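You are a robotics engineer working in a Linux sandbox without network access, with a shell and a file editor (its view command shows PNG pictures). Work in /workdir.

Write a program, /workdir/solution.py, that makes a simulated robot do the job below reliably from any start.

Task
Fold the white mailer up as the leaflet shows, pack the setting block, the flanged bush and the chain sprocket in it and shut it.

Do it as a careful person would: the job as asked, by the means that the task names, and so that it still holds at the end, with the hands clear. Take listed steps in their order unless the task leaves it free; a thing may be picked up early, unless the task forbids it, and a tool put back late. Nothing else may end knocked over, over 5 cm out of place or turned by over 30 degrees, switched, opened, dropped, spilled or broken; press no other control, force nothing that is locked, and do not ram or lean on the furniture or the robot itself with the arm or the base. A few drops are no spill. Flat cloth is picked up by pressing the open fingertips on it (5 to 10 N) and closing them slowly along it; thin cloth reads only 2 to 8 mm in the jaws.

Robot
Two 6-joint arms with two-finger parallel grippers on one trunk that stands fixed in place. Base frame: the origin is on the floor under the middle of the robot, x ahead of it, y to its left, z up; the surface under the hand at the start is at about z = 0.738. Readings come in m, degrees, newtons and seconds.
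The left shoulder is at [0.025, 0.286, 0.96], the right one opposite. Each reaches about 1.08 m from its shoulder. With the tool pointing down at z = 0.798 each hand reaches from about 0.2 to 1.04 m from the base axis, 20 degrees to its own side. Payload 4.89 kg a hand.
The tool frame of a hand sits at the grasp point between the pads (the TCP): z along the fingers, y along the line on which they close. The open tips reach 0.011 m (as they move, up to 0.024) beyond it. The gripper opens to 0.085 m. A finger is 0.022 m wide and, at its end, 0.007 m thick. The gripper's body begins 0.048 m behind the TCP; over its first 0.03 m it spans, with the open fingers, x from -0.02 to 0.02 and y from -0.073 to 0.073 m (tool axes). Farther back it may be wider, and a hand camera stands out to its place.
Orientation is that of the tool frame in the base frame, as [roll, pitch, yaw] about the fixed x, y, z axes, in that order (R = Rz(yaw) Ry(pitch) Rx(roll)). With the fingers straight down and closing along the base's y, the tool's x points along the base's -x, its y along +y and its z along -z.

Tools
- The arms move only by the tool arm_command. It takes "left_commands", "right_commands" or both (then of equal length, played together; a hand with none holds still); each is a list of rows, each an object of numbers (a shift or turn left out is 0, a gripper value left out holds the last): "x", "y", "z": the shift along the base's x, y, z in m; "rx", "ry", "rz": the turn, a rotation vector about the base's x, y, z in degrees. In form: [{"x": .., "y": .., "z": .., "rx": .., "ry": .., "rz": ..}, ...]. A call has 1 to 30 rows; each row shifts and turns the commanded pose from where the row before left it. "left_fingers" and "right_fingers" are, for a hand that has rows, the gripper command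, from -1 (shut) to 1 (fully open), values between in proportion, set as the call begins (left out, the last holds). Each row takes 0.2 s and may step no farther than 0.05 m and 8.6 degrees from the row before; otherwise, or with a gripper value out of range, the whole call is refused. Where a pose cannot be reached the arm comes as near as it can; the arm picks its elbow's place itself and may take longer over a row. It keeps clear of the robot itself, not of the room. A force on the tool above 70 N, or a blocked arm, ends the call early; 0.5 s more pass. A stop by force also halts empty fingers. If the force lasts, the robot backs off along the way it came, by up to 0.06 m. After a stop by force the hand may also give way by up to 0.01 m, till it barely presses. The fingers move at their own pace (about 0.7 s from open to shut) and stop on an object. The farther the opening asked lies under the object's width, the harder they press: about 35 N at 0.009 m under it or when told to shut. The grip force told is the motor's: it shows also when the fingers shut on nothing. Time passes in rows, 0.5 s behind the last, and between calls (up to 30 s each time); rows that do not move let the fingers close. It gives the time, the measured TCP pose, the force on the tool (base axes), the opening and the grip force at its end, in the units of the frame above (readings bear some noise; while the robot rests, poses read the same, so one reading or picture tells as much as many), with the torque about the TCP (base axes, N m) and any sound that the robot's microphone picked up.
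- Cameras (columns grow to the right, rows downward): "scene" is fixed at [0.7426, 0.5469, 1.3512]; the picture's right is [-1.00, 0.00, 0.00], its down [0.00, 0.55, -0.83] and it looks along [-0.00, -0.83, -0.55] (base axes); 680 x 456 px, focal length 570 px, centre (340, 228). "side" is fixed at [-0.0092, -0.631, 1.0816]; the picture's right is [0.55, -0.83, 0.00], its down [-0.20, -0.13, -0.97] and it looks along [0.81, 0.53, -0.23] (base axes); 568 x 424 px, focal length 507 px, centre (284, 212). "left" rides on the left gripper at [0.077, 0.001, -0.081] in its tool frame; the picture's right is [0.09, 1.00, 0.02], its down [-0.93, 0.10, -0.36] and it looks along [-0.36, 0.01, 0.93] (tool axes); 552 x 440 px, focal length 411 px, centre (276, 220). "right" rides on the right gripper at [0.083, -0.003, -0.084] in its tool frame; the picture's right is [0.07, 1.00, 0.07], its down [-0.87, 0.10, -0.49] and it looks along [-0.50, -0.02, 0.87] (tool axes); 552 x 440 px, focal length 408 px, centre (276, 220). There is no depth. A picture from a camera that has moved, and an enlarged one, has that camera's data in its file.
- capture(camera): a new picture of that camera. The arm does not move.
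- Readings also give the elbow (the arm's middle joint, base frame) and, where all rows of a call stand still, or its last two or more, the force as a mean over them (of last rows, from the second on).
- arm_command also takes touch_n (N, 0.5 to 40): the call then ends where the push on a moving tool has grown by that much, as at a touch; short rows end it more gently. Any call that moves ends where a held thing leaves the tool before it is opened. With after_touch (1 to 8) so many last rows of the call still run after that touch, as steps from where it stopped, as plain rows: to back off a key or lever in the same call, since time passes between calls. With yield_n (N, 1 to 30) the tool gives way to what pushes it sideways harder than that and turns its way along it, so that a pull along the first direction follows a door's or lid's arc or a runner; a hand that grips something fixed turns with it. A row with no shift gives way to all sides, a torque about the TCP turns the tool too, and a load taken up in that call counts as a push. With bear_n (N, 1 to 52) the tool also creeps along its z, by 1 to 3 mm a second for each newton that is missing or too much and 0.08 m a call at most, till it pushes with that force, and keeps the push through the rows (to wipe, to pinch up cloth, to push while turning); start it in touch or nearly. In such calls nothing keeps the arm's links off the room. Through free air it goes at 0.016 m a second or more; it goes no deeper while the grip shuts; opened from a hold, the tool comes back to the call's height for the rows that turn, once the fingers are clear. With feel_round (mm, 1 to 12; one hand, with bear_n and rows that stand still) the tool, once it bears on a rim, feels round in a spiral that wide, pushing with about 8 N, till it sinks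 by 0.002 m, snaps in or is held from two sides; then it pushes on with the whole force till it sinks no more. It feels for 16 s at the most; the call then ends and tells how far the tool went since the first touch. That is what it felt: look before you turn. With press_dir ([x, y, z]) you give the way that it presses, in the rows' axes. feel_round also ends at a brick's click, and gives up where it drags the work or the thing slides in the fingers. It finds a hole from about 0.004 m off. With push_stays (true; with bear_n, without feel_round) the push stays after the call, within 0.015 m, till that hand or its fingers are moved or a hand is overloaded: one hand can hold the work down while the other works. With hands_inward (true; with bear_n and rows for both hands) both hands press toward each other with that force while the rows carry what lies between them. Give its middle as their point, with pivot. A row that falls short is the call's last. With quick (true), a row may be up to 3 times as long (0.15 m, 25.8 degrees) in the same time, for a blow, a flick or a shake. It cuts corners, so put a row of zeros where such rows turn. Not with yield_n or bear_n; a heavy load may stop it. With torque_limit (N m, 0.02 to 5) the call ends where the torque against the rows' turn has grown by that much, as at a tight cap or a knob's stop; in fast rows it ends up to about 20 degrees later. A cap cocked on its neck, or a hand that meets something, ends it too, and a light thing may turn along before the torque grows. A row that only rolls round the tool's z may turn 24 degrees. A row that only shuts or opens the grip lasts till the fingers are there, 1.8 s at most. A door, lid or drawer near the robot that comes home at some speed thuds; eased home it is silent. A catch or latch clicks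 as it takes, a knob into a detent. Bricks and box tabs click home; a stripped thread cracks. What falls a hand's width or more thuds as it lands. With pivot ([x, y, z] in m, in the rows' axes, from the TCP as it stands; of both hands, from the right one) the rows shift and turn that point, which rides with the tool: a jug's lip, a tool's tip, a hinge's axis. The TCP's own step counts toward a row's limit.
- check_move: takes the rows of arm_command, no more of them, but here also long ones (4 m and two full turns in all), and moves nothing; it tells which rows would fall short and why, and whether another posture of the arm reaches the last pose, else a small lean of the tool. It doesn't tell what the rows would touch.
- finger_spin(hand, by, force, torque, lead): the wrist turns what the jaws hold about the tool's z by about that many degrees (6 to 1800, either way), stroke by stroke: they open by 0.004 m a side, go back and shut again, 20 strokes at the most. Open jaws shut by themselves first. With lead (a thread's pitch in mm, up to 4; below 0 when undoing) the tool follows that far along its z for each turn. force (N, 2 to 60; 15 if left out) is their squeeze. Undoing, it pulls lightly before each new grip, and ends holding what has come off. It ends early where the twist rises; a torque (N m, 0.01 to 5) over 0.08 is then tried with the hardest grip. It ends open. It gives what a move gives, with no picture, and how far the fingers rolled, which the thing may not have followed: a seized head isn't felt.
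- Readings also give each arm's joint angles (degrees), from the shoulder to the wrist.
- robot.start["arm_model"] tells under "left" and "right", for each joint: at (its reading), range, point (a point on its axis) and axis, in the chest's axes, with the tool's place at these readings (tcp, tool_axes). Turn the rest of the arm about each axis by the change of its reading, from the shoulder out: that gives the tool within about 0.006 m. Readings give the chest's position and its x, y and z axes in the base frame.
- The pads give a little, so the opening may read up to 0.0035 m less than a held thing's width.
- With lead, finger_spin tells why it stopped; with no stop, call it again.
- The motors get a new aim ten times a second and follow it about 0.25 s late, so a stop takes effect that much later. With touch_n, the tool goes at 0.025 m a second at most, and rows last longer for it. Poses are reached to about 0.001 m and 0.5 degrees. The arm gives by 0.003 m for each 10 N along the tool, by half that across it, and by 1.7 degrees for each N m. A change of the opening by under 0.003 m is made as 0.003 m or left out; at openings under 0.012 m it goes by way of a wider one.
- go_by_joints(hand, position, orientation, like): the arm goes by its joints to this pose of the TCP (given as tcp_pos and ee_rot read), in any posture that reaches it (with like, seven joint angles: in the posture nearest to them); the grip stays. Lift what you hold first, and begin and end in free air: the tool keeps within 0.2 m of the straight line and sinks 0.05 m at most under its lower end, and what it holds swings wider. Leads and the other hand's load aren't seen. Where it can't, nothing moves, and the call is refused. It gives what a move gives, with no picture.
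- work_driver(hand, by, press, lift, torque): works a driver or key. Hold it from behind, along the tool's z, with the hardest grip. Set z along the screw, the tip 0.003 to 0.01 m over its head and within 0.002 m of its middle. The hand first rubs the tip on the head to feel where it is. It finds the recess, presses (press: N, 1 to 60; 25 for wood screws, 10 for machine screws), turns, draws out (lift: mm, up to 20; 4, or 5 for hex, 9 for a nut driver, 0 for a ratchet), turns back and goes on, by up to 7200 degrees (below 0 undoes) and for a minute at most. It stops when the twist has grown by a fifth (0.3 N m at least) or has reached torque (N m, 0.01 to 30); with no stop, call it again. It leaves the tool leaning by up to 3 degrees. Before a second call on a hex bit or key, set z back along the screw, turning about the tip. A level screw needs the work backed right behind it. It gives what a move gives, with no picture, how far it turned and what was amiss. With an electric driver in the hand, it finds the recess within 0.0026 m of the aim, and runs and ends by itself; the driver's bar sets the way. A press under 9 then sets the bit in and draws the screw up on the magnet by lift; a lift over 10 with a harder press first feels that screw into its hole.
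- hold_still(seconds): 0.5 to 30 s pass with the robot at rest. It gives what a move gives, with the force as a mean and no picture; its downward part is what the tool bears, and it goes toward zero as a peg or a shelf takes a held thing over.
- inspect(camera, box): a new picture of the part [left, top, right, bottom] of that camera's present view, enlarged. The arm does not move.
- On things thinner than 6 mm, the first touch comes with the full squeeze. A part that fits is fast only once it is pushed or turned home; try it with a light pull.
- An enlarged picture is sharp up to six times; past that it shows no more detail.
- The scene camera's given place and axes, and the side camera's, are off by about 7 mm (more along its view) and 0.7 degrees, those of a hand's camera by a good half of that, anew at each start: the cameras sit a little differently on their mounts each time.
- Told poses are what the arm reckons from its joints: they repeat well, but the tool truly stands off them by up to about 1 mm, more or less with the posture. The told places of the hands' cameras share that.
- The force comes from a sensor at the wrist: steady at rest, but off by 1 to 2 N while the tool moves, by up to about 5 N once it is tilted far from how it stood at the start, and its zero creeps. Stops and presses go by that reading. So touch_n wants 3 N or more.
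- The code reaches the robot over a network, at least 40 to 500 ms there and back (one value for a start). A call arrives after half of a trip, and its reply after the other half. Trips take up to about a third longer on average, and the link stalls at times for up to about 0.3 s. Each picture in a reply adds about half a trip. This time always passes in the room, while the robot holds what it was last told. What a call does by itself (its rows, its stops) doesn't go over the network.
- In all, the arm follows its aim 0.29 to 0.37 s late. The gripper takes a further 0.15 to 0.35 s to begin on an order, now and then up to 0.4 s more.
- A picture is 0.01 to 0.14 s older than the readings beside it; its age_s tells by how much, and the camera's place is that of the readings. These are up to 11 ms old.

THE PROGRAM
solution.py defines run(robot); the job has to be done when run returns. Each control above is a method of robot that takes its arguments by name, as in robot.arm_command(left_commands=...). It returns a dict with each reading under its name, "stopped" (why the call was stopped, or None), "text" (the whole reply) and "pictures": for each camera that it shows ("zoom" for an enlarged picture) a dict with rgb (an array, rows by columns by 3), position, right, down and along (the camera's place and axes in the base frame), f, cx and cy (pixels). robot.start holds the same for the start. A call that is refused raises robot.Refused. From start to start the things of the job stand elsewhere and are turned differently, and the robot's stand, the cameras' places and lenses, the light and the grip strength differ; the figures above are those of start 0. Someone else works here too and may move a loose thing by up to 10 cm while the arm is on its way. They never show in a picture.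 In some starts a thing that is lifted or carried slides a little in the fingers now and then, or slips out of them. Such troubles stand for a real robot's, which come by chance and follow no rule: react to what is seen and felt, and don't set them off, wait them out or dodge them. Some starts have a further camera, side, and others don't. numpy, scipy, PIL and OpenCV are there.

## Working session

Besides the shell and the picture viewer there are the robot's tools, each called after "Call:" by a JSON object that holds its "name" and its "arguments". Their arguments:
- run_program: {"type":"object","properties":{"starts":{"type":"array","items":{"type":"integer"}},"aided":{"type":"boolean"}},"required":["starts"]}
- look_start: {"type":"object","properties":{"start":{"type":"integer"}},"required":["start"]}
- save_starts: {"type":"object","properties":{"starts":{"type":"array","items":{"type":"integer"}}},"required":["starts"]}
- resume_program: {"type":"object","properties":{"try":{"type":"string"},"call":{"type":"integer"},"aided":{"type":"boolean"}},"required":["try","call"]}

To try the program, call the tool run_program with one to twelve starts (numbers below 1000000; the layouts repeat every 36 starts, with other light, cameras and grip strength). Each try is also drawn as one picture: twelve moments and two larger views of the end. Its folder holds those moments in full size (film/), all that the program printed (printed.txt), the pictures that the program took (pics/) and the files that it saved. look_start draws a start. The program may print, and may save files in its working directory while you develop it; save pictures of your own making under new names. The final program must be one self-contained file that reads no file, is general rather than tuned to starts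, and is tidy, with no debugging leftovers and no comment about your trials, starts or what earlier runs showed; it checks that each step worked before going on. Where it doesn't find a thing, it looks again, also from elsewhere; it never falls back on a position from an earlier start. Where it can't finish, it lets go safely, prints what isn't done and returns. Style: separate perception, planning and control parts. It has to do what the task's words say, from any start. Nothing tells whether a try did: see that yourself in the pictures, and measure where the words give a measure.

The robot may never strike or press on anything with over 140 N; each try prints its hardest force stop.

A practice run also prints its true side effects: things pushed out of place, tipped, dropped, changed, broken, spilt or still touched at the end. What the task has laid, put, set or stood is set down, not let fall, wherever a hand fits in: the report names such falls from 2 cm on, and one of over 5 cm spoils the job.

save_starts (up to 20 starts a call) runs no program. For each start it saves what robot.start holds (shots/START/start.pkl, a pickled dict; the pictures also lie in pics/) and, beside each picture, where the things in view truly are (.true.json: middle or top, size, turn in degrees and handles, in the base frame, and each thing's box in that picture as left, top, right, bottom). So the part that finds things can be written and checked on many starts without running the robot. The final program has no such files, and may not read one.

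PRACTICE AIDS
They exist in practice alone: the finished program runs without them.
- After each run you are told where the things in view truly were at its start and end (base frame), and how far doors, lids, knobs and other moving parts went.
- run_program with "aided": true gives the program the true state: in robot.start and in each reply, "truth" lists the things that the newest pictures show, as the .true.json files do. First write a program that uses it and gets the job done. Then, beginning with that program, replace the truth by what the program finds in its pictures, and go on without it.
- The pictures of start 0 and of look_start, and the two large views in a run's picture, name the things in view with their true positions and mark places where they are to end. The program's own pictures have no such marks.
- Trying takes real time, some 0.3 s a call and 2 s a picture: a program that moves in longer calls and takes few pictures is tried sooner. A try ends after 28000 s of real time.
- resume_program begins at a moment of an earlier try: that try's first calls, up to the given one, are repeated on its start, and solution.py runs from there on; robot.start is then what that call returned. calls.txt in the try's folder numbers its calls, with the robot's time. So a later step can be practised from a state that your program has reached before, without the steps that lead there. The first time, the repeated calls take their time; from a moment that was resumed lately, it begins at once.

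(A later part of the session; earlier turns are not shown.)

```bash
cd /workdir; for s in 059_start58 060_start71 060_start66; do grep -B4 -A1 "^ .*passed its" runs/$s/log.txt | cut -c1-100; echo; done; grep -A16 "^   289 " runs/074_start464/log.txt | cut -c1-110; python - <<'E'
import re
L=[l.split() for l in open('/workdir/runs/070_start423/calls.txt') if l[0].isdigit()]
print([l for l in L if len(l)>4][:5])
E
```

```text
   239 559.0 seat_tab l [-79.5  -6.7  18.9] e[ 0.5 -0.7 -0.1] F[2.4 0.8 0.3] w30.4
   240 560.8 seat_tab l [-80.5  -6.5  20.3] e[-0.5 -0.5  0.3] F[-1.5 -0.4  1.3] w9.3
   241 562.6 seat_tab l [-80.4  -6.2  21.3] e[-0.4 -0.2 -0.7] F[ 0.1  0.6 -1. ] w9.3
   242 563.8 seat_tab l [-80.9  -6.2  20.7] e[-0.9 -0.2  0.2] F[-0.6  0.5  0.1] w9.3
   243 565.0 seat_tab l [-80.3  -7.3  19.6] e[-0.3 -1.3  0.5] F[-0.4  1.7  0.7] w9.3 !! stopped in r
Traceback (most recent call last):

   305 717.0 roll_over r [132.9  -7.6  72. ] e[ 0.2 -0.1  0.9] F[ 1.9 -0.7  0.6] w50.0
   306 722.1 roll_over r [83.5 -7.5 23.8] e[-0.9 -0.1  1.5] F[-2.8 -0.1  2.1] w50.5
   307 724.0 seat_tab r [79.2 -6.  19.8] e[-0.9 -0.   0.8] F[-2.9 -0.2  2. ] w30.0
   308 725.8 seat_tab r [80.3 -6.4 22.2] e[ 0.3 -0.4  2.2] F[ 0.1 -2.8  7. ] w9.2
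   309 727.1 seat_tab r [80.  -7.6 22.3] e[-0.  -1.6  0.3] F[-0.1  0.5  0.5] w9.2 !! stopped in row 
   310 729.0 seat_tab touch_n r [79.9 -6.9 22.4] e[-0.1 -0.9  0.4] F[-0.1 -0.8  0. ] w9.2

   280 635.3 lift_side l [-211.4  -34.    24. ] e[-0.4 -0.9 -0.3] F[-1.3  2.7  1.6] w0.0
   281 637.8 lift_side touch_n l [-211.3  -33.4  -18.7] e[-0.3 -0.3 -0.9] F[-1.4  3.   1.5] w0.0
   282 641.8 lift_side l [-133.4   -7.6   71.4] e[-0.8 -0.1  0.3] F[-2.   2.   0.1] w0.0
   283 643.3 roll_over l [-133.1   -8.2   71.3] e[-0.4 -0.7  0.2] F[-1.6  2.2  0.7] w49.6
   284 646.5 roll_over l [-78.7  -7.4  60.6] e[ 5.8  0.  38.6] F[0.2 0.  1.3] w49.6 !! stopped in ro
   285 651.4 roll_over touch_n l [-85.2  -6.7  22.1] e[-0.8  0.7 -0.2] F[ 1.5 -0.4  2.8] w50.0

   289 685.6 seat_tab touch_n l [-79.6  -6.1  21.6] e[ 0.4 -0.1 -0.4] F[-2.   1.2 -1.5] w9.7
   290 686.9 seat_tab l [-79.9  -5.9  20.5] e[0.1 0.1 0.1] F[-1.1  1.3 -0.2] w9.7
   291 688.2 seat_tab l [-79.8  -5.9  19.2] e[ 0.2  0.1 -0.1] F[-0.5  1.2  0.6] w9.7
   292 689.6 seat_tab l [-79.8  -5.9  19.2] e[0.2 0.1 0.4] F[-0.1  1.2  0.6] w9.7
   293 690.9 seat_tab l [-80.   -6.1  18.7] e[ 0.  -0.1  0.4] F[-0.3  1.6  0.7] w9.7
   294 692.0 seat_tab l [-79.9  -5.9  18.6] e[0.1 0.1 0.9] F[-0.3  1.   3.1] w9.7
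   295 693.9 seat_tab l [-79.8  -6.   17.6] e[ 0.2  0.  -0.1] F[-0.1 -0.3  0.8] w60.0
   296 695.4 seat_tab l [-79.7  -6.2  80. ] e[ 0.3 -0.2 -0. ] F[-0.2 -0.4  0.1] w60.0
   297 697.8 observe l [-130.9  -95.1  190.9] e[-0.2  0.1  0.3] F[-0.6 -0.6  0.5] w0.0
   299 701.2 observe l [-153.8   -8.7  177. ] e[ 0.6 -0.1 -0.3] F[ 0.3 -1.   0.7] w0.0
SEE #56 call 300 agr 0.94 [638.7   2.4 745.8] -79.7 front=90 back=87
   301 706.5 click_home l [-78.   -5.8 100.4] e[0.  0.2 0.9] F[-0.7 -0.6  0.6] w0.0
   302 707.8 click_home l [-78.7  -5.8  58.4] e[-0.7  0.2 -0.6] F[-0.3 -0.4  0.6] w0.0
   303 710.3 click_home bear_n l [-77.1  -6.   52.8] e[ 0.9  0.  -6.2] F[-1.6 -4.5 24.5] w0.0 !! heard: click
   304 711.7 click_home l [-78.6  -6.5  81.9] e[ -1.5  -0.5 -10.9] F[-0.1 -0.7  0.4] w0.0
   305 713.0 roll_sides l [-79.5  -5.3  75.8] e[0.5 0.7 0.8] F[-0.4 -0.5  0.6] w29.9
   306 714.5 roll_sides l [-80.6  -6.9  23.9] e[-0.6 -0.9 -0.1] F[-0.  -0.2  1. ] w29.9
[]
```

```bash
cd /workdir; wc -l src/*.py; cat w/build.sh; cat src/c1_plans.py
```

```text
  124 src/a_geometry.py
  101 src/b1_shapes.py
  319 src/b2_vision.py
  193 src/b3_things.py
   77 src/c0_arm.py
  377 src/c1_plans.py
  192 src/d_control.py
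  655 src/e_job.py
  107 src/z_debug.py
 2145 total
cd /workdir; cat src/[a-e]*.py > solution.py
[ "$1" = final ] || cat src/z_debug.py >> solution.py
[ -f "$1" ] && echo "RESUME='$(cat $1)'" >> solution.py && echo $1
[ -n "$LAST" ] && echo "LAST='$LAST'" >> solution.py
[ -f "$2" ] && cat $2 >> solution.py
python -m py_compile solution.py
# ---- where to look from --------------------------------------------------------------

BENCH_HEIGHT = 738.0  # as the robot's description gives it; measured before it is relied on
SURVEY = [((560, 430, 490), (790, 450)), ((720, 200, 490), (720, 420)),
          ((560, 130, 490), (790, 80)), ((675, 150, 450), (755, 130)),
          ((720, 430, 420), (740, 30))]  # eye and target of the left camera, over the bench
SWEEP = ([(x, 340) for x in range(-500, 501, 200)]
         + [(x, 130) for x in range(500, -501, -200)])  # places on the bench for closer looks


def rest_pose(side):
    return tool((520, -side * 430, BENCH_HEIGHT + 330), -Z, -X)


def viewing_pose(camera, eye, target):
    """The hand's pose that shows the target a little above the fingers in the picture."""
    along = unit(np.subtract(target, eye))
    right = unit(np.cross(Z, along))
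    lens = pose(np.stack([right, np.cross(along, right), along], 1), eye) @ turn(X, -7)
    return lens @ inverse(camera.mount)


def overlook(hand, target, distance):
    """A pose within reach that shows the target, from as steeply above as can be."""
    bearing = unit((target - hand.arm.points[0]) * (1, 1, 0))
    for slant in (20, 30, 40, 50, 60):
        c, s = cos_sin(slant)
        goal = viewing_pose(hand.camera, target + distance * (c * Z - s * bearing), target)
        if hand.arm.reaches(goal):
            return goal
    raise Trouble("no place within reach shows what is to be looked at")


# ---- sliding the flat blank ----------------------------------------------------------

BALANCE = np.array([0.0, 42.0, CARD])  # the blank's middle: it sweeps least when turned about it
TURNING_DEPTH, WALLS_DEPTH, SIDES_DEPTH, PACKING_DEPTH = 130.0, 45.0, 15.0, 80.0


def station(bench, blank, depth, yaw=0.0):
    """The mailer's frame when its base lies this far in from the bench's edge."""
    return bench.frame @ level(0, depth, 0, yaw) @ inverse(rigid(blank)) @ blank


def overhanging_side(bench):
    """The side to bring over the bench's edge, so that both walls lie in the wrists' range."""
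    return -1 if yaw_of(bench.frame) > -90 else 1


def walls_station(bench, blank, side):
    """Where the walls are raised: a side over the edge, turned half way toward the robot."""
    return (station(bench, blank, WALLS_DEPTH, -90 * side)
            @ turn(Z, -(yaw_of(bench.frame) + 90) / 2, (side * 68, 99, 0)))


def slid(frame, place, angle):
    """Frames of the blank as its middle goes straight to the place while it turns."""
    middle = apply(frame, BALANCE)
    return [shift(*(place - middle) * (share, share, 0)) @ turn(Z, angle * share, middle) @ frame
            for share in np.linspace(0, 1, 9)]


def plan_strokes(bench, frame, goal):
    """Strokes that take the blank to the goal, each as (number of hands, frames on the way)."""
    strokes, turntable = [], apply(bench.frame, (0, TURNING_DEPTH, 0))
    along, depth, _ = apply(inverse(bench.frame) @ frame, BALANCE)
    angle = wrap(yaw_of(goal) - yaw_of(frame))
    if abs(along) > 80 or depth > TURNING_DEPTH + 20 or (depth < 90 and abs(angle) > 20):
        way = slid(frame, apply(bench.frame, (along, TURNING_DEPTH, 0)), 0)
        strokes.append((1, way + slid(way[-1], turntable, 0)))
    count = int(abs(angle) / 50) + 1
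    for place in [turntable] * (count - 1) + [apply(goal, BALANCE)]:
        strokes.append((2, slid(strokes[-1][1][-1] if strokes else frame, place, angle / count)))
    return strokes


def turning_spot(bench, frames, side):
    """Where on the blank a fingertip has most leverage while it stays over the bench."""
    spots = corners(range(-170, 171, 10), range(-80, 231, 10), [CARD])
    spots = spots[within(BLANK, spots) > 17]
    ways = np.array([apply(inverse(bench.frame) @ frame, np.vstack([spots, BALANCE]))
                     for frame in frames])
    arms = ways[:, :-1] - ways[:, -1:]
    merit = np.minimum(side * arms[..., 0], 160).min(0) - 0.5 * np.abs(arms[..., 1].mean(0))
    return spots[np.argmax(merit - 1000 * (ways[:, :-1, 1].min(0) < 25))]


def fingertip_path(hand, frames, spot):
    """Poses that ride on a spot of the blank, leaning no more than reach asks for."""
    halfway = rigid(frames[len(frames) // 2])
    point = apply(halfway, spot)
    bearing = unit((point - hand.arm.points[0]) * (1, 1, 0))
    for lean in (0, 12, 25, 38):
        c, s = cos_sin(lean)
        local = inverse(halfway) @ tool(point, s * bearing - c * Z, -bearing, (min(lean, 8), 0, 0))
        path = [rigid(frame) @ local for frame in frames]
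        if hand.arm.reaches(*path[::4], path[-1]):
            return path
    raise Trouble("the blank lies out of reach")


# ---- folding: poses of a hand in the mailer's frame ----------------------------------
# `side` is -1 for the mailer's left and 1 for its right, `end` -1 for its front and 1 for its back.

WALLS, EARS = {-1: "front", 1: "back"}, {-1: "front ear", 1: "back ear"}
WALL_OVERBEND, EAR_OVERBEND, WING_OVERBEND, FLAP_BEND = 141, 140, 160, 110
CREASE_SETS_IN = 18  # seconds; a crease held that long keeps about 0.6 of its bend


def wall_grip(side, end, angle):
    """Holding the front or back wall by its corner that overhangs the bench."""
    (c, s), x, y = (cos_sin(45), 66, -78) if end < 0 else (cos_sin(35), 68, 99)
    flat = tool((side * x, y, CARD / 2), (-side * c, -end * s, 0), end * c * Y - side * s * X)
    wall = PANELS[WALLS[end]]
    return turn(wall.axis, angle, wall.hinge) @ flat


def front_wall_grip(side):
    return tool((0, -54, 22), -Z, side * X)


def base_hold(side):
    return tool((side * 20, 12, 12), (-side * 0.3, 0.55, -1), -Y, (8, 0, 0))


EAR_OPENING = 44.0


def ear_push(side, end, angle, gap=0.0):
    """The tip of one open finger against an ear that is folded this far."""
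    c, s = cos_sin(angle)
    wall_lean = 33 / np.tan(np.radians(np.interp(angle, (0, 30, 90, 140), (80, 89, 89, 85))))
    off = CARD / 2 + 3.5 * abs(c) + gap
    x, y = EAR_X + 28 * c + off * s, WALL_Y + wall_lean - 28 * s + off * c
    return tool((side * x, end * (y + EAR_OPENING / 2 + 3.5), 33), (-side * 0.866, 0, -0.5), -Z,
                (-11, 0, tip_level(EAR_OPENING)))


def ear_pinch(side, end):
    """Squeezing a folded ear against its wall."""
    return tool((side * 58, end * 49, 33), (-side * 0.866, 0, -0.5), -Z, (-11, 0, 0))


TILT_PER_DROP = {"front": 0.95, "back": 1.25}  # degrees for each millimetre that held ears sink


def ears_drop(folds):
    """How far to draw the ears down for upright walls; none may lean in on the side walls."""
    walls, rates = np.array([(folds[wall], rate) for wall, rate in TILT_PER_DROP.items()]).T
    return min((87.5 - walls.mean()) / rates.mean(), *((89.5 - walls) / rates))


def ears_grip(side, z, x=EAR_X):
    """Holding both ears of a side where they meet."""
    c, s = cos_sin(35)
    return tool((side * x, -3, z), (0, s, -c), -Y, (0, 0, -18.5))


ROLL_OPENING = 50.0
SIDE_SPRUNG, SIDE_ROLLED, SIDE_LOCKED = (51, 52, 63), (90, 80, 99), (90, 94, 85)


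def side_folds(side, outer, top, inner):
    return {("outer", side): outer, ("top", side): top, ("inner", side): inner,
            ("front ear", side): 90, ("back ear", side): 90}


def side_push(side, x, y, z, lean, opening=0.0, thickness=7.0):
    """The inner fingertip at a point by the side panel; the hand leans outward and off the lid."""
    c, s = cos_sin(lean)
    upright = tool((0, 0, 0), (-side * s, 0, -c), -Y,
                   (0, side * (opening / 2 + thickness), tip_level(opening)))
    return shift(side * x, min(y, -8), z) @ turn(X, np.interp(lean, (35, 55), (12, 0))) @ upright


def side_lift(side, y):
    """Down past the bench's edge, under the side panel's overhang, and up with it."""
    path = [side_push(side, x, y, z, 55) for x, z in ((207, 30), (207, -12), (174, -12))]
    for angle in steps(0, 60, 10):
        c, s = cos_sin(angle)
        path.append(side_push(side, SIDE_X + 87 * c + 1.5 * s, np.interp(angle, (20, 60), (y, 0)),
                              1.5 + 87 * s - 1.5 * c, np.interp(angle, (35, 90), (55, 35))))
    return path


def side_roll(side):
    """The inner wall is rolled over the ears until the open fingers straddle the double wall."""
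    path = []
    for angle in steps(0, 150, 8):
        (c, s), (half_c, half_s) = cos_sin(angle), cos_sin(angle / 2)
        path.append(side_push(side, SIDE_X - 6 * half_s - 33 * s + 1.5 * c, 0,
                              51.5 + 6 * half_c + 33 * c + 1.5 * s,
                              np.interp(angle, (0, 100), (35, 0)), ROLL_OPENING,
                              np.interp(angle, (70, 110), (7, 0))))
    return path


def side_regain(side):
    """The outer finger stands up a side wall that sprang half open; the inner one rolls it over."""
    return [side_push(side, x, 0, z, lean, 30, -30) for x, z, lean in (
        (140, 32, 55), (112, 36, 55), (86.5, 45, 55), (86.5, 45, 28), (86.5, 45, 0), (86.5, 19, 0))]


def side_wall_grip(side, z, x=EAR_X):
    return tool((side * x, -6, z), (0, 0.21, -1), -Y)


def from_side(side, point, lean, contact=(0, 0, 0)):
    c, s = cos_sin(lean)
    return tool(point, (-side * s, 0, -c), side * X, contact)


def lid_grip(side):
    return from_side(side, (side * 58, WALL_Y, 116), 55)


def flap_grip(side, angle):
    return (turn(X, angle, (0, WALL_Y, LID_Z + LID_LENGTH))
            @ from_side(side, (side * 42, WALL_Y, 171), 55))


def tips_offset(angle):
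    """From the side of the shut fingertips that touches a panel at this angle to their middle."""
    return 8 * np.clip(3 * cos_sin(angle)[0], -1, 1)


def wing_push(side, angle, gap=0.0):
    (c, s), off = cos_sin(angle), CARD / 2 + gap
    x, y = WING_X + 28 * c + off * s, WALL_Y - 28 * s + off * c
    return from_side(side, (side * x, y + tips_offset(angle), 115), 60, (-11, 0, 0))


def on_flap(lid, flap, radius, gap=0.0):
    """The y and z of a point on the flap's outer face."""
    (c, s), (flap_c, flap_s), off = cos_sin(lid), cos_sin(lid + flap), CARD / 2 + gap
    return (WALL_Y - LID_LENGTH * s - radius * flap_s + off * flap_c,
            LID_Z + LID_LENGTH * c + radius * flap_c + off * flap_s)


def flap_push(side, angle, gap=0.0):
    y, z = on_flap(0, angle, 30, gap)
    return from_side(side, (side * 25, y + tips_offset(angle), z), 35, (11, 0, 0))


TUCK_OPENING = 38.0
LID_SPRUNG, LID_TUCKED, LID_SHUT = (
    {"lid": lid, "flap": flap} for lid, flap in ((42, 56), (82, 96), (91, 89)))


def back_stop(side):
    return tool((side * 15, WALL_Y, 34), (-side * 0.82, -0.36, -0.57), -Y, (11, 0, 0))


def corner_grip(side, lid, flap, radius, gap=0.0):
    """Open fingers over the flap's crease: a tip on the flap and, if it reaches, one on the lid."""
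    c, s = cos_sin(flap)
    under_lid = radius * s + (1 - c) * CARD / 2
    c, s = cos_sin(max(0, lid - np.degrees(np.arccos(under_lid / TUCK_OPENING))))
    return tool((0, *on_flap(lid, flap, radius, gap)), (0, s, -c), side * X,
                (0, side * TUCK_OPENING / 2, tip_level(TUCK_OPENING)))


def tuck_path(side, lid, flap):
    """The flap is bent in and the lid drawn down; then the flap slides in past the front finger."""
    path = [corner_grip(side, lid, flap, 29, gap) for gap in (35, 8)]
    for share in steps(0, 1, 0.05)[1:]:
        bend = np.interp(share, (0, 0.25, 0.75), (flap, 97, 113.5))
        path.append(corner_grip(side, lid + (68 - lid) * share, bend, 29))
    for lid in steps(70, 84, 2):
        path.append(corner_grip(side, lid, 178 - lid, min(29, LID_LENGTH * cos_sin(lid)[0] - 6),
                                (lid - 70) / 3))
    return path


def lid_press(z):
    return tool((0, -34, z), -Z, -Y)


# ---- moving the parts ----------------------------------------------------------------

SEATS = {Sprocket: (-33, 19, 20), Bush: (30, 24, 20), Block: (13, -23, 3)}  # x, y, the hand's lean
OVER_PARTS, OVER_WALLS, ROUND_WINGS = 30.0, 68.0, 215.0


def in_box(box, place):
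    x, y, _ = apply(inverse(box), place)
    return abs(x) < EAR_X and abs(y) < WALL_Y


def on_seat(box, part):
    """Whether the part leaves room for the others, and for the lid's wings and flap."""
    off = inverse(box @ shift(*SEATS[type(part)][:2], 0)) @ part.frame
    square = abs(wrap(yaw_of(off), 180)) < 6 or not isinstance(part, Block)
    return square and abs(off[0, 3]) < 9 and -3.5 < off[1, 3] < 11


class Grasp:
    """A way to take a part: the jaws close along `yaw` and the hand leans about that line."""

    def __init__(self, hand, yaw, lean, width, play):
        self.hand, self.yaw, self.lean, self.width = hand, yaw, lean, width
        self.opening = min(width + play, 85)

    def at(self, place, yaw=None):
        c, s = cos_sin(self.lean)
        return level(*place, self.yaw if yaw is None else yaw) @ tool(
            (0, 0, 14 + self.lean / 15), (0, s, -c), -Y, (0, 0, tip_level(self.width) - 6))

    def clearance(self, place, others, bench, box):
        """The least gap between the open hand and other parts, the leaflet and the open box."""
        bodies = finger_bodies(self.opening) + WRIST_BODIES
        points = apply(self.at(place), np.vstack([(body + body[:, None]).reshape(-1, 3) / 2
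                                                  for body in bodies]))
        heights = points[:, 2] - place[2]
        gaps = [np.where(bench.depth_of(points) > 300, bench.room(points) + 0.35 * heights, 99)]
        gaps += [np.linalg.norm(points[heights < 25, :2] - other.place[:2], axis=1) - other.radius
                 for other in others]
        if box is not None and in_box(box, place):
            inside = apply(inverse(box), points)[:, :2]
            gaps += [(68, 48) - np.abs(inside[heights < 40]), WALL_Y - inside[heights < 195, 1]]
        elif box is not None:
            beyond = np.abs(apply(inverse(box), points)) - (115, 55, 195)
            gaps.append(np.linalg.norm(np.maximum(beyond, 0), axis=1) - 25)
        return min(gap.min() for gap in gaps)


def plan_grasp(part, frame, hands, others, bench, box=None, to_pack=False, least_gap=-12.0):
    """The best grasp of the part where it has this frame, or None. With to_pack, one that fits in
    the box as well."""
    place, options = frame[:3, 3], []
    on_right = apply(inverse(bench.frame if box is None else box), place)[0] > 0
    for hand in hands:
        own_side = bool((hand.side > 0) == on_right)
        bearing = place - hand.arm.points[0]
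        easy = np.degrees(np.arctan2(bearing[1], bearing[0])) - 90
        if isinstance(part, Block):
            ways = [(easy + wrap(yaw_of(frame) + across - easy, 180), width)
                    for across, width in ((0, part.grip_width), (90, part.width))[:2 - to_pack]]
        else:
            ways = [(easy + change, part.grip_width) for change in range(-90, 91, 15)]
        leans = [SEATS[type(part)][2]] * own_side if to_pack else (3, 20, 35, 50)
        for (yaw, width), lean in itertools.product(ways, leans):
            grasp = Grasp(hand, yaw, lean, width * part.size, 14 if part.packed else 22)
            gap = grasp.clearance(place, others, bench, box)
            if gap > least_gap:
                merit = min(gap, 15) - abs(yaw - easy) / 20 - lean / 8 + 5 * own_side
                options.append((merit, grasp))
    for _, grasp in sorted(options, key=lambda option: -option[0]):
        if grasp.hand.arm.reaches(grasp.at(place), backed(grasp.at(place), 110)):
            return grasp
    return None


def keep_clear(bench, strokes):
    """How deep points lie in the area that the blank sweeps or the hands need for folding."""
    outlines = [apply(frame, at_height(BLANK, 0)) for _, frames in strokes for frame in frames]
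    outlines.append(apply(bench.frame, circle(195, 0, (0, WALLS_DEPTH))))
    outlines.append(apply(bench.frame, at_height(mirrored([(290, 0), (290, 160)]), 0)))
    return Region(bench.chart, np.any([bench.chart.fill(outline) for outline in outlines], 0))


def plan_parking(part, grasp, hands, others, bench, box, needed):
    """The nearest free frame for a part from which it can be packed, and the grasp's yaw there."""
    spots = apply(bench.frame, corners(range(-600, 601, 20), range(80, 401, 20), [0]))
    spots = spots[(needed(spots) < -60) & (bench.bare(spots) > 38) & (bench.room(spots) > 70)]
    for other in others:
        spots = spots[np.linalg.norm(spots - other.place, axis=1) > 95]
    for spot in sorted(spots, key=lambda spot: np.linalg.norm(spot - part.place)):
        for change in (0, -30, 30, -60, 60, -90, 90):
            frame = level(*spot, yaw_of(part.frame) + change)
            square = abs(wrap(yaw_of(frame) - yaw_of(box), 180)) < 50 or not isinstance(part, Block)
            if (square and plan_grasp(part, frame, hands, others, bench, box, True, 10)
                    and grasp.hand.arm.reaches(grasp.at(spot, grasp.yaw + change))):
                return frame, grasp.yaw + change
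    return None
```

```bash
cd /workdir; cat src/e_job.py
```

```text
# ======================================================================================
# The job
# ======================================================================================

PLACE = {"x": 8, "y": 8, "yaw": 4}
SURE, AGREED = 0.86, 0.72  # shares of the model's edges that are found where it puts them


def lens_doubts(hands):
    return {(hand.camera, k): doubt for hand in hands
            for k, doubt in enumerate((4, 4, 6, 0.4, 0.4, 0.4, 0.3))}


class Job:
    """The steps of the task, each with its check."""

    def __init__(self, robot):
        self.rig = Rig(robot)
        self.hands = self.rig.hands
        self.parts = [kind() for kind in SEATS]
        self.bench = self.mailer = self.side = None

    def steps(self):
        return [("find the mailer and the parts", self.survey),
                ("bring the blank to the bench's edge", self.slide_blank),
                ("raise the front and back walls", self.raise_walls),
                ("turn the mailer to the front", self.turn_to_front),
                ("fold in the ears", self.fold_all_ears),
                ("roll the side walls over the ears", self.roll_sides),
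                ("pack the parts", self.pack),
                ("fold the lid's wings and flap", self.fold_lid_edges),
                ("shut the lid", self.shut)]

    def at(self, local):
        return self.mailer.frame @ local

    def along(self, path):
        return [self.at(local) for local in path]

    def shifted(self, frame, x, y, z):
        """The frame, moved along the mailer's axes."""
        return shift(*self.mailer.frame[:3, :3] @ (x, y, z)) @ frame

    def above(self, height):
        return self.mailer.frame[2, 3] + height

    def rest(self, *hands):
        for hand in hands:
            if np.linalg.norm(difference(hand.pose, rest_pose(hand.side))) > 10:
                hand.fly(rest_pose(hand.side), 0)

    # ---- looking ---------------------------------------------------------------------

    def pictures_from(self, places):
        """Each hand's views from places(side), a list of (eye, target)."""
        views = []
        for hand in self.hands:
            self.rest(hand.other, hand)
            views += [hand.look(viewing_pose(hand.camera, *place)) for place in places(hand.side)]
        self.rest(*self.hands)
        return views

    def survey_pictures(self):
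        return self.pictures_from(lambda side: [
            ((x, -side * y, BENCH_HEIGHT + z), (target[0], -side * target[1], BENCH_HEIGHT))
            for (x, y, z), target in SURVEY])

    def calibrate(self, views, guess, doubts):
        """Fit the flat blank and the cameras' errors together; keep them if the views agree."""
        before = [hand.camera.error for hand in self.hands]
        found = fit_mailer(views, guess, {**PLACE, "size": 1, **doubts, **lens_doubts(self.hands)},
                           (16, 10, 6, 4, 3, 2, 1.5))
        if found.agreement > SURE:
            self.mailer = found
            return True
        for hand, error in zip(self.hands, before):
            hand.camera.error = error
        return False

    def feel_blank(self):
        """The blank as last seen, at the height where a fingertip finds it."""
        point = apply(self.mailer.frame, (0, 20, CARD))
        hand = self.rig.on(-point[1])
        hand.travel(tool(point + 12 * Z, -Z, -X), self.above(90), 0)
        hand.press(5, 14)
        error = hand.pose[2, 3] - point[2]
        hand.lift(90)
        if abs(error) > 12:
            raise Trouble("the blank is not felt where it is seen")
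        return Mailer(raised(self.mailer.frame, error))

    def survey(self):
        for _ in range(3):
            views = self.survey_pictures()
            if (self.calibrate(views, Mailer(find_blank(views, BENCH_HEIGHT)), {"z": 10})
                    and self.calibrate(views, self.feel_blank(), {})):
                break
        else:
            raise Trouble("the flat mailer is not seen")
        self.bench = Bench(views, self.mailer.frame)
        for part in self.parts:
            part.find(views, self.bench, self.parts)
        for part in self.parts:
            self.locate(part)

    def observe(self, hand, viewpoints, creases=(), cases=({},)):
        """Look at the mailer and refit it, with the named creases free.

        Each case gives angles that some creases may have now; the one that suits best is kept.
        """
        doubts = {**PLACE, **{name: 8 for name in creases}}
        guesses = [Mailer(self.mailer.frame, {**self.mailer.folds, **case}) for case in cases]
        for farther in (0, 55):
            views = [hand.look(raised(backed(place, farther), farther)) for place in viewpoints]
            fits = []
            for reach, yaw_reach, enough in ((9, 4, SURE), (120, 30, AGREED)):
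                fits += [fit_mailer(views, search_mailer(views, guess, reach, yaw_reach), doubts)
                         for guess in guesses]
                found = max(fits, key=lambda fit: fit.evidence)
                if found.agreement > enough:
                    self.mailer = found
                    return found.folds
        raise Trouble("the mailer is not seen as it should be")

    def viewpoints(self, hand, eyes, target):
        """Poses that show a point from the eyes; all are given as if on the mailer's right."""
        target, *eyes = apply(self.mailer.frame, np.array([target, *eyes]) * (hand.side, 1, 1))
        return [viewing_pose(hand.camera, eye, target) for eye in eyes]

    def observe_blank(self):
        middle = apply(self.mailer.frame, BALANCE)
        hand = self.rig.on(-middle[1])
        self.rest(hand.other)
        try:
            self.observe(hand, [overlook(hand, middle, 420)])
        except Trouble:
            views = self.survey_pictures()
            if not self.calibrate(views, Mailer(find_blank(views, self.above(0))), {}):
                raise

    def observe_from(self, side, creases=(), cases=({},)):
        hand = self.rig.on(side)
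        viewpoints = self.viewpoints(hand, [(200, -190, 250), (270, -5, 240)], (70, -10, 30))
        return self.observe(hand, viewpoints, ("front", "back", *creases), cases)

    def look_for(self, part, distance=320, reach=110, strictness=1.0):
        hand = self.rig.on(-part.place[1])
        self.rest(hand.other)
        hand.travel(overlook(hand, part.place, distance), self.clear_height(), 0)
        return part.find([hand.picture()], self.bench, self.parts, reach, strictness)

    def locate(self, part):
        """Find a part from close by: where it last was, or else on a sweep over the bench."""
        last = [] if part.frame is None else [part.frame]
        if last and self.look_for(part):
            return
        for frame in last + [self.bench.frame @ shift(x, y, 0) for x, y in SWEEP]:
            part.frame = frame
            if self.look_for(part, 390, 250, 0.7) and self.look_for(part):
                return
        raise Trouble(f"the {part.name} is not found")

    # ---- moving parts ----------------------------------------------------------------

    def clear_height(self):
        return self.above(240 if self.mailer.folds.get("back") else 100)

    def others(self, part):
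        return [other for other in self.parts if other is not part]

    def approach(self, part, grasp):
        """Close in on the part, looking twice; False if it is no longer where it was."""
        hand = grasp.hand
        for reach, distance in ((110, 45), (20, 25)):
            before = part.frame
            if not part.find([hand.picture()], self.bench, self.parts, reach):
                self.locate(part)
                return False
            turned = wrap(yaw_of(part.frame) - yaw_of(before), 180)
            if np.linalg.norm(part.place - before[:3, 3]) > 8 or abs(turned) > 10:
                return False
            grasp.yaw += turned
            hand.fly(backed(grasp.at(part.place), distance))
        return True

    def take(self, part, grasp):
        hand = grasp.hand
        self.rest(hand.other)
        hand.travel(backed(grasp.at(part.place), 110), self.clear_height(), grasp.opening)
        if not (part.packed or self.approach(part, grasp)):
            return False
        if not hand.move(grasp.at(part.place), touch_n=8):
            if abs(hand.grip(0) - grasp.width) < 7:
                hand.loaded = True
                return True
            hand.grip(grasp.opening)
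        hand.move(backed(hand.aim, 60))
        return False

    def set_down(self, grasp, place, yaw, height):
        hand, seated = grasp.hand, grasp.at(place, yaw)
        hand.move(raised(seated, 24))
        hand.settle()
        if hand.opening < grasp.width - 12:
            raise Slipped("the fingers are empty")
        hand.move(raised(seated, -3), touch_n=3, step=3.0)
        hand.loaded = False
        hand.grip(hand.opening + 7)
        hand.move(raised(seated, height))

    def lose(self, part, hand):
        hand.loaded = False
        part.frame = level(*hand.pose[:2, 3], self.above(0), 0)
        hand.lift(40)
        self.locate(part)

    def park(self, part, box, needed, standing=None):
        """Set a part down out of the way, where it can be taken for packing."""
        others = self.others(part)
        grasp = plan_grasp(part, part.frame, self.hands, others, self.bench, standing)
        parking = grasp and plan_parking(part, grasp, self.hands, others, self.bench, box, needed)
        if not parking:
            return False
        if self.take(part, grasp):
            frame, yaw = parking
            try:
                grasp.hand.move(raised(grasp.hand.aim, OVER_PARTS))
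                grasp.hand.fly(raised(grasp.at(frame[:3, 3], yaw), OVER_PARTS))
                self.set_down(grasp, frame[:3, 3], yaw, 60)
                part.frame = frame
                self.locate(part)
            except Slipped:
                self.lose(part, grasp.hand)
        return True

    def clear_way(self, strokes):
        """Park one part that is in the way or would be hard to take later; False if none is."""
        box = station(self.bench, self.mailer.frame, PACKING_DEPTH)
        needed = keep_clear(self.bench, strokes)
        in_way = [part for part in self.parts if needed(part.place) > -part.radius - 12]
        awkward = [part for part in self.parts if part not in in_way and not plan_grasp(
            part, part.frame, self.hands, self.others(part), self.bench, box, True, 2)]
        if any(self.park(part, box, needed) for part in in_way + awkward):
            return True
        if in_way:
            raise Trouble(f"the {in_way[0].name} cannot be moved out of the way")
        return False

    # ---- folding the tray ------------------------------------------------------------

    def stroke(self, count, frames):
        """Slide the blank through the frames under one or two fingertips."""
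        if count == 1:
            spots = {self.rig.on(-apply(frames[0], BALANCE)[1]): BALANCE}
        else:
            spots = {hand: turning_spot(self.bench, frames, hand.side) for hand in self.hands}
        paths = {hand: fingertip_path(hand, frames, spot) for hand, spot in spots.items()}
        self.rest(*self.hands)
        for hand, path in paths.items():
            hand.travel(raised(path[0], 4), self.above(60), 0)
        self.rig.move({hand: [hand.aim] * 4 for hand in paths}, bear_n=10, press_dir=[0, 0, -1])
        self.rig.move({hand: [raised(p, 4) for p in path[1:]] for hand, path in paths.items()},
                      step=12.0, bear_n=10, press_dir=[0, 0, -1])
        for hand in paths:
            hand.aim = hand.pose
        self.rig.move({hand: [raised(hand.aim, 70)] for hand in paths})
        self.mailer.frame = frames[-1]

    def slide_blank(self):
        self.side = overhanging_side(self.bench)
        for _ in range(20):
            self.observe_blank()
            goal = walls_station(self.bench, self.mailer.frame, self.side)
            off = inverse(goal) @ self.mailer.frame
            if abs(off[0, 3]) < 4 and abs(off[1, 3]) < 20 and abs(yaw_of(off)) < 2:
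                if self.calibrate_closely():
                    return
            else:
                strokes = plan_strokes(self.bench, self.mailer.frame, goal)
                if not self.clear_way(strokes):
                    self.stroke(*strokes[0])
        raise Trouble("the blank does not stay at the bench's edge")

    def calibrate_closely(self):
        middle = apply(self.mailer.frame, (0, 20, CARD))
        views = self.pictures_from(lambda side: [
            (middle + self.bench.frame[:3, :3] @ (side * x, y, z), middle)
            for x, y, z in ((270, -20, 250), (30, -220, 320), (30, -40, 270), (-110, -15, 400))])
        return self.calibrate(views, self.feel_blank(), {})

    def raise_wall(self, end, start):
        """Bend the wall well past upright and hold it there, so that it springs back to upright."""
        hand = self.rig.on(self.side * end)

        def holding(first, last):
            return self.along(wall_grip(self.side, end, angle) for angle in steps(first, last, 6))

        grip = holding(start, start)[0]
        self.rest(*self.hands)
        hand.swing(raised(backed(grip, 20), 150), True)
        hand.move(raised(backed(grip, 70), 40), backed(grip, 70), opening=34)
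        hand.settle()
        hand.move(grip)
        if hand.grip(0) > 1:
            hand.move(*holding(start, WALL_OVERBEND))
            self.rig.wait(CREASE_SETS_IN)
            hand.move(*holding(WALL_OVERBEND, 88))
        hand.grip(30)
        hand.move(backed(hand.aim, 70), self.shifted(backed(hand.aim, 70), 0, end * 70, 150))
        hand.swing(rest_pose(hand.side), False)

    def raise_walls(self):
        hand = self.rig.on(-self.side)
        for _ in range(5):
            cases = [{"front": front, "back": back} for front, back in ((0, 0), (81, 0), (81, 81))]
            viewpoints = self.viewpoints(hand, [(-110, -200, 280), (-10, -230, 250)], (0, 0, 30))
            folds = self.observe(hand, viewpoints, ("front", "back"), cases)
            low = [end for end in (-1, 1) if folds[WALLS[end]] < 70]
            if not low:
                return
            self.raise_wall(low[0], folds[WALLS[low[0]]] * (folds[WALLS[low[0]]] > 15))
        raise Trouble("a wall does not stay up")

    def turn_to_front(self):
        """Turn the mailer by its front wall, until both side panels overhang the bench's edge."""
        hand, grip = self.rig.on(-self.side), front_wall_grip(self.side)
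        goal = station(self.bench, self.mailer.frame, SIDES_DEPTH)
        for _ in range(4):
            start = self.mailer.frame
            hand.travel(self.at(grip), self.above(150), 56)
            if hand.grip(0) > 1:
                hand.move(*(between(start, goal, share) @ grip for share in steps(0, 1, 0.05)))
                self.mailer.frame = goal
            hand.grip(30)
            hand.lift(130)
            self.observe_from(hand.side)
            off = inverse(goal) @ self.mailer.frame
            ends = apply(off, [(-170, 0, 0), (170, 0, 0)])
            if abs(off[0, 3]) < 25 and np.abs(ends[:, 1]).max() < 6:
                return
        raise Trouble("the mailer does not stay square to the bench's edge")

    def fold_ear(self, side, end):
        hand = self.rig.on(side)
        ready = ear_push(side, end, 0, 14)
        hand.fly(self.at(shift(side * 45, 0, 60) @ ready), EAR_OPENING)
        hand.fly(self.at(shift(side * 45, 0, 0) @ ready))
        path = [ready] + [ear_push(side, end, angle) for angle in steps(0, EAR_OVERBEND, 10)]
        hand.move(*self.along(path))
        hand.move(self.at(ear_pinch(side, end)), opening=8)
        self.rig.wait(3)
        hand.move(*[self.at(ear_push(side, end, EAR_OVERBEND))] * 4, opening=EAR_OPENING)
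        leaving = ear_push(side, end, 100)
        hand.move(self.at(leaving), self.at(shift(side * 70, 0, 0) @ leaving))

    def fold_ears(self, side):
        names = [(EARS[end], side) for end in (-1, 1)]
        cases = [dict(zip(names, angles)) for angles in itertools.product((97, 0), repeat=2)]
        for _ in range(3):
            for end, name in zip((-1, 1), names):
                if self.mailer.folds[name] < 80:
                    self.fold_ear(side, end)
            folds = self.observe_from(side, names, cases)
            if min(folds[name] for name in names) >= 80:
                return
        raise Trouble("an ear does not stay folded in")

    def hold_base(self, hand):
        hold = self.at(base_hold(hand.side))
        hand.fly(backed(hold, 130), 0)
        hand.fly(hold)
        hand.press(25)

    def hold_ears(self, hand):
        hand.fly(self.at(ears_grip(hand.side, 100, 77)), 36)
        hand.move(self.at(ears_grip(hand.side, 37, 77)), self.at(ears_grip(hand.side, 37)))
        hand.settle()
        if hand.grip(1.5) < 2:
            raise Trouble("the ears are not between the fingers")

    def fold_all_ears(self):
        for side in (self.side, -self.side):
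            holder = self.rig.on(-side)
            self.rest(holder.other)
            self.hold_base(holder)
            self.observe_from(side)
            self.fold_ears(side)
            holder.lift(20)
            holder.move(backed(holder.aim, 130))
            self.rest(holder)

    def square_walls(self, holder):
        """Draw the held ears down, which pulls the walls in, until they are upright."""
        for _ in range(6):
            folds = self.observe_from(-holder.side)
            drop = ears_drop(folds)
            if -1.8 < drop < 1.2:
                return
            if drop > 0:
                drop = holder.sink(drop, 32)
            else:
                holder.grip(36)
                self.hold_ears(holder)
                drop = -10
            folds.update({wall: folds[wall] + drop * rate for wall, rate in TILT_PER_DROP.items()})
        raise Trouble("the walls do not come upright")

    def edge_at(self, side):
        """The y of the bench's edge where the side panel ends."""
        return -self.bench.depth_of(apply(self.mailer.frame, (side * 190, 0, 0)))

    def align(self, holder):
        """Slide the held mailer until its far side panel overhangs the bench as it should."""
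        for _ in range(4):
            if abs(self.edge_at(-holder.side) + SIDES_DEPTH) < 6:
                return
            goal = station(self.bench, self.mailer.frame, SIDES_DEPTH)
            holder.move(goal @ inverse(self.mailer.frame) @ holder.aim, step=5.0)
            self.mailer.frame = goal
            self.observe_from(-holder.side)
        raise Trouble("the mailer does not stay square to the bench's edge")

    def lift_side(self, hand):
        for margin in (22, 27):
            path = self.along(side_lift(hand.side, self.edge_at(hand.side) - margin))
            hand.fly(path[0], 0)
            if not hand.move(path[1], touch_n=8, step=5.0):
                return hand.move(*path[2:], step=15.0)
        raise Trouble("the fingers do not get past the bench's edge")

    def roll_over(self, hand):
        """Stand the side panel up and roll it over the ears; the fingers end astride it."""
        if self.mailer.folds["outer", hand.side] < 20:
            self.align(hand.other)
            self.lift_side(hand)
            hand.grip(ROLL_OPENING)
            hand.move(*self.along(side_roll(hand.side)))
        else:
            path = self.along(side_regain(hand.side))
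            hand.fly(raised(path[0], 50), 30)
            hand.move(*path, step=10.0)

    def seat_tab(self, hand):
        """Squeeze the double wall flat and draw it down, so that its tab enters the slot."""
        for opening, z in ((30, 19), (0, 20), (0, 22)):
            hand.move(*[self.at(side_wall_grip(hand.side, z))] * 5, opening=opening)
        hand.sink(3.5, 34)
        hand.grip(60)
        hand.move(self.at(side_wall_grip(hand.side, 80)))

    def click_home(self, hand):
        hand.travel(self.at(side_wall_grip(hand.side, 59, 78)), self.above(100), 0)
        for force in (24, 36):
            hand.press(force, 8)
            if "click" in self.rig.sounds:
                break
        hand.lift(40)
        return "click" in self.rig.sounds

    def roll_side(self, hand):
        side, self.rig.sounds = hand.side, ""
        for _ in range(4):
            self.roll_over(hand)
            self.seat_tab(hand)
            cases = [side_folds(side, *angles) for angles in (SIDE_ROLLED, SIDE_SPRUNG)]
            if self.observe_from(side, (), cases)["outer", side] > 80 and self.click_home(hand):
                return self.mailer.folds.update(side_folds(side, *SIDE_LOCKED))
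        raise Trouble("a side wall's tab does not click home")

    def roll_sides(self):
        first, second = self.rig.on(-self.side), self.rig.on(self.side)
        self.hold_ears(first)
        self.square_walls(first)
        self.roll_side(second)
        second.fly(self.at(side_wall_grip(second.side, 75)), 30)
        second.fly(self.at(side_wall_grip(second.side, 24)))
        first.grip(25)
        second.grip(0)
        second.press(10)
        first.lift(15)
        first.move(backed(first.aim, 60))
        self.observe_from(first.side, [(ear, first.side) for ear in EARS.values()])
        self.roll_side(first)
        first.move(self.shifted(first.aim, first.side * 150, 0, 100))
        second.press(2)
        second.move(self.shifted(second.aim, 0, PACKING_DEPTH - SIDES_DEPTH, 0), step=12.0)
        self.mailer.frame = self.shifted(self.mailer.frame, 0, PACKING_DEPTH - SIDES_DEPTH, 0)
        second.grip(30)
        second.lift(80)
        self.rest(second)

    # ---- packing and shutting --------------------------------------------------------

    def carry_in(self, part, grasp):
        hand, (x, y, _), yaw = grasp.hand, SEATS[type(part)], yaw_of(self.mailer.frame)
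        across, depth, _ = apply(inverse(self.mailer.frame), part.place)

        def over(x, y, z):
            return grasp.at(apply(self.mailer.frame, (x, y, z)), yaw)

        hand.move(raised(hand.aim, OVER_PARTS))
        if part.packed:
            hand.move(over(x, y, OVER_PARTS), step=8.0)
        else:
            if abs(across) < ROUND_WINGS and depth > 0:
                hand.fly(over(hand.side * ROUND_WINGS, depth, OVER_PARTS))
            hand.fly(over(hand.side * ROUND_WINGS, y - grasp.lean, OVER_PARTS))
            hand.move(over(hand.side * 150, y - grasp.lean, OVER_WALLS),
                      over(x, y - grasp.lean, OVER_WALLS), over(x, y, OVER_WALLS - 10))
        self.set_down(grasp, apply(self.mailer.frame, (x, y, CARD)), yaw, OVER_WALLS)
        hand.move(over(x, y - grasp.lean - 10, 110))
        part.frame = self.at(shift(x, y, 0))

    def look_into_box(self, part, hand):
        view = hand.look(*self.viewpoints(hand, [(20, -110, 300)], (0, 0, 20)))
        if not part.find([view], self.bench, self.parts, 50, strictness=0.7):
            self.locate(part)

    def try_packing(self, part):
        """Bring the part to its seat, from the bench or from within the box; True once done."""
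        side = 1 if apply(inverse(self.mailer.frame), part.place)[0] > 0 else -1
        self.rest(self.rig.on(-side))
        self.observe_from(side, ["lid"])
        box, others = self.mailer.frame, self.others(part)
        grasp = plan_grasp(part, part.frame, self.hands, others, self.bench, box, True, -3)
        if grasp is None and part.packed:
            return True
        if grasp is None:
            self.park(part, box, keep_clear(self.bench, []), box)
        elif self.take(part, grasp):
            try:
                self.carry_in(part, grasp)
                self.look_into_box(part, grasp.hand)
            except Slipped:
                self.lose(part, grasp.hand)
        elif part.packed:
            self.look_into_box(part, grasp.hand)
        part.packed = in_box(box, part.place)
        return on_seat(box, part)

    def pack(self):
        for part in self.parts:
            if not (any(self.try_packing(part) for _ in range(8)) or part.packed):
                raise Trouble(f"the {part.name} could not be packed")

    def pinch(self, hand, grip):
        hand.fly(backed(self.at(grip), 80), 34)
        hand.fly(self.at(grip))
        if hand.grip(0) < 1:
            raise Trouble("the lid is not between the fingers")

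    def let_go(self, hand):
        hand.grip(30)
        hand.move(backed(hand.aim, 90))

    def bend_flap(self, hand):
        self.pinch(hand.other, lid_grip(-hand.side))
        ready = flap_push(hand.side, 0, 15)
        hand.fly(self.at(shift(hand.side * 110, 0, 0) @ ready), 0)
        angles = [*steps(0, FLAP_BEND, 10), 100, 80, 60, 50]
        hand.move(*self.along([ready] + [flap_push(hand.side, angle) for angle in angles]))
        hand.move(backed(hand.aim, 70))
        self.let_go(hand.other)

    def fold_wing(self, hand):
        side, folds = hand.side, self.mailer.folds
        self.pinch(hand.other, flap_grip(-side, folds["flap"]))
        ready = wing_push(side, 0, 15)
        hand.fly(self.at(shift(side * 60, 0, 20) @ ready), 0)
        hand.move(*self.along([ready] + [wing_push(side, a) for a in steps(0, WING_OVERBEND, 11)]))
        self.rig.wait(CREASE_SETS_IN)
        hand.move(*self.along([wing_push(side, a) for a in steps(WING_OVERBEND, 80, 16)]
                              + [shift(side * 70, 0, 0) @ wing_push(side, 80)]))
        self.let_go(hand.other)

    def observe_lid(self, *cases):
        """The lid's creases, which are as they last were or as in one of the cases."""
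        hand = self.rig.on(-self.side)
        self.rest(hand.other)
        eyes = [(170, 10, 390), (250, -150, 270), (30, -250, 300)]
        creases = ("lid", "flap", ("wing", -1), ("wing", 1))
        return self.observe(hand, self.viewpoints(hand, eyes, (0, 0, 65)), creases, ({}, *cases))

    def fold_lid_edges(self):
        """One hand steadies the lid while the other bends the flap or overbends a wing."""
        folds = self.observe_lid()
        for _ in range(7):
            open_wings = [hand for hand in self.hands if folds["wing", hand.side] < 87]
            if folds["flap"] > 35 and not open_wings:
                return
            self.rest(*self.hands)
            if folds["flap"] > 35:
                self.fold_wing(open_wings[0])
                folds = self.observe_lid({("wing", open_wings[0].side): 95})
            else:
                self.bend_flap(self.rig.on(self.side))
                folds = self.observe_lid({"flap": 50})
        raise Trouble("the lid's flap or a wing does not stay folded")

    def tuck(self, hand):
        """Lead the flap in, while the other hand keeps the box from sliding back."""
        stop, folds = self.at(back_stop(-hand.side)), self.mailer.folds
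        hand.other.fly(self.shifted(backed(stop, 130), 0, 15, 0), 0)
        hand.other.fly(self.shifted(stop, 0, 15, 0))
        hand.other.move(stop)
        path = self.along(tuck_path(hand.side, folds["lid"], folds["flap"]))
        hand.travel(path[0], self.above(235), TUCK_OPENING)
        hand.move(*path[1:])
        hand.lift(100)
        hand.other.move(self.shifted(stop, 0, 15, 0), self.shifted(backed(stop, 130), 0, 15, 0))

    def press_lid(self, hand):
        hand.travel(self.at(lid_press(90)), self.above(130), 0)
        hand.move(self.at(lid_press(53)), touch_n=15, step=5.0)
        hand.press(8)
        self.rig.wait(CREASE_SETS_IN)
        hand.lift(80)

    def shut(self):
        hand, folds = self.rig.on(-self.side), self.mailer.folds
        for _ in range(8):
            if folds["lid"] > LID_LOWERED:
                self.press_lid(hand)
            else:
                self.tuck(hand)
            folds = self.observe_lid(LID_SPRUNG, LID_TUCKED, LID_SHUT)
            if folds["lid"] > 88:
                return self.rest(hand)
        raise Trouble("the lid does not stay shut")

    def withdraw(self, hand):
        """Set down what the hand carries, let go and draw back."""
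        hand.aim = hand.pose
        if hand.loaded:
            hand.loaded = False
            hand.move(raised(hand.aim, self.above(5) - hand.aim[2, 3]), touch_n=4, step=5.0)
        hand.grip(hand.opening + 10)
        hand.move(hand.arm.drawn_in(backed(hand.aim, 90)), touch_n=20)


def run(robot):
    job = Job(robot)
    todo = job.steps()
    try:
        while todo:
            todo[0][1]()
            todo.pop(0)
        print("The mailer is folded, packed and shut.")
    except Trouble as trouble:
        print(f"Stopped: {trouble}. Not done: {'; '.join(name for name, _ in todo)}.")
        for hand in job.hands:
            try:
                job.withdraw(hand)
            except Trouble as further:
                print(f"The {hand.name} hand could not draw back: {further}.")
```

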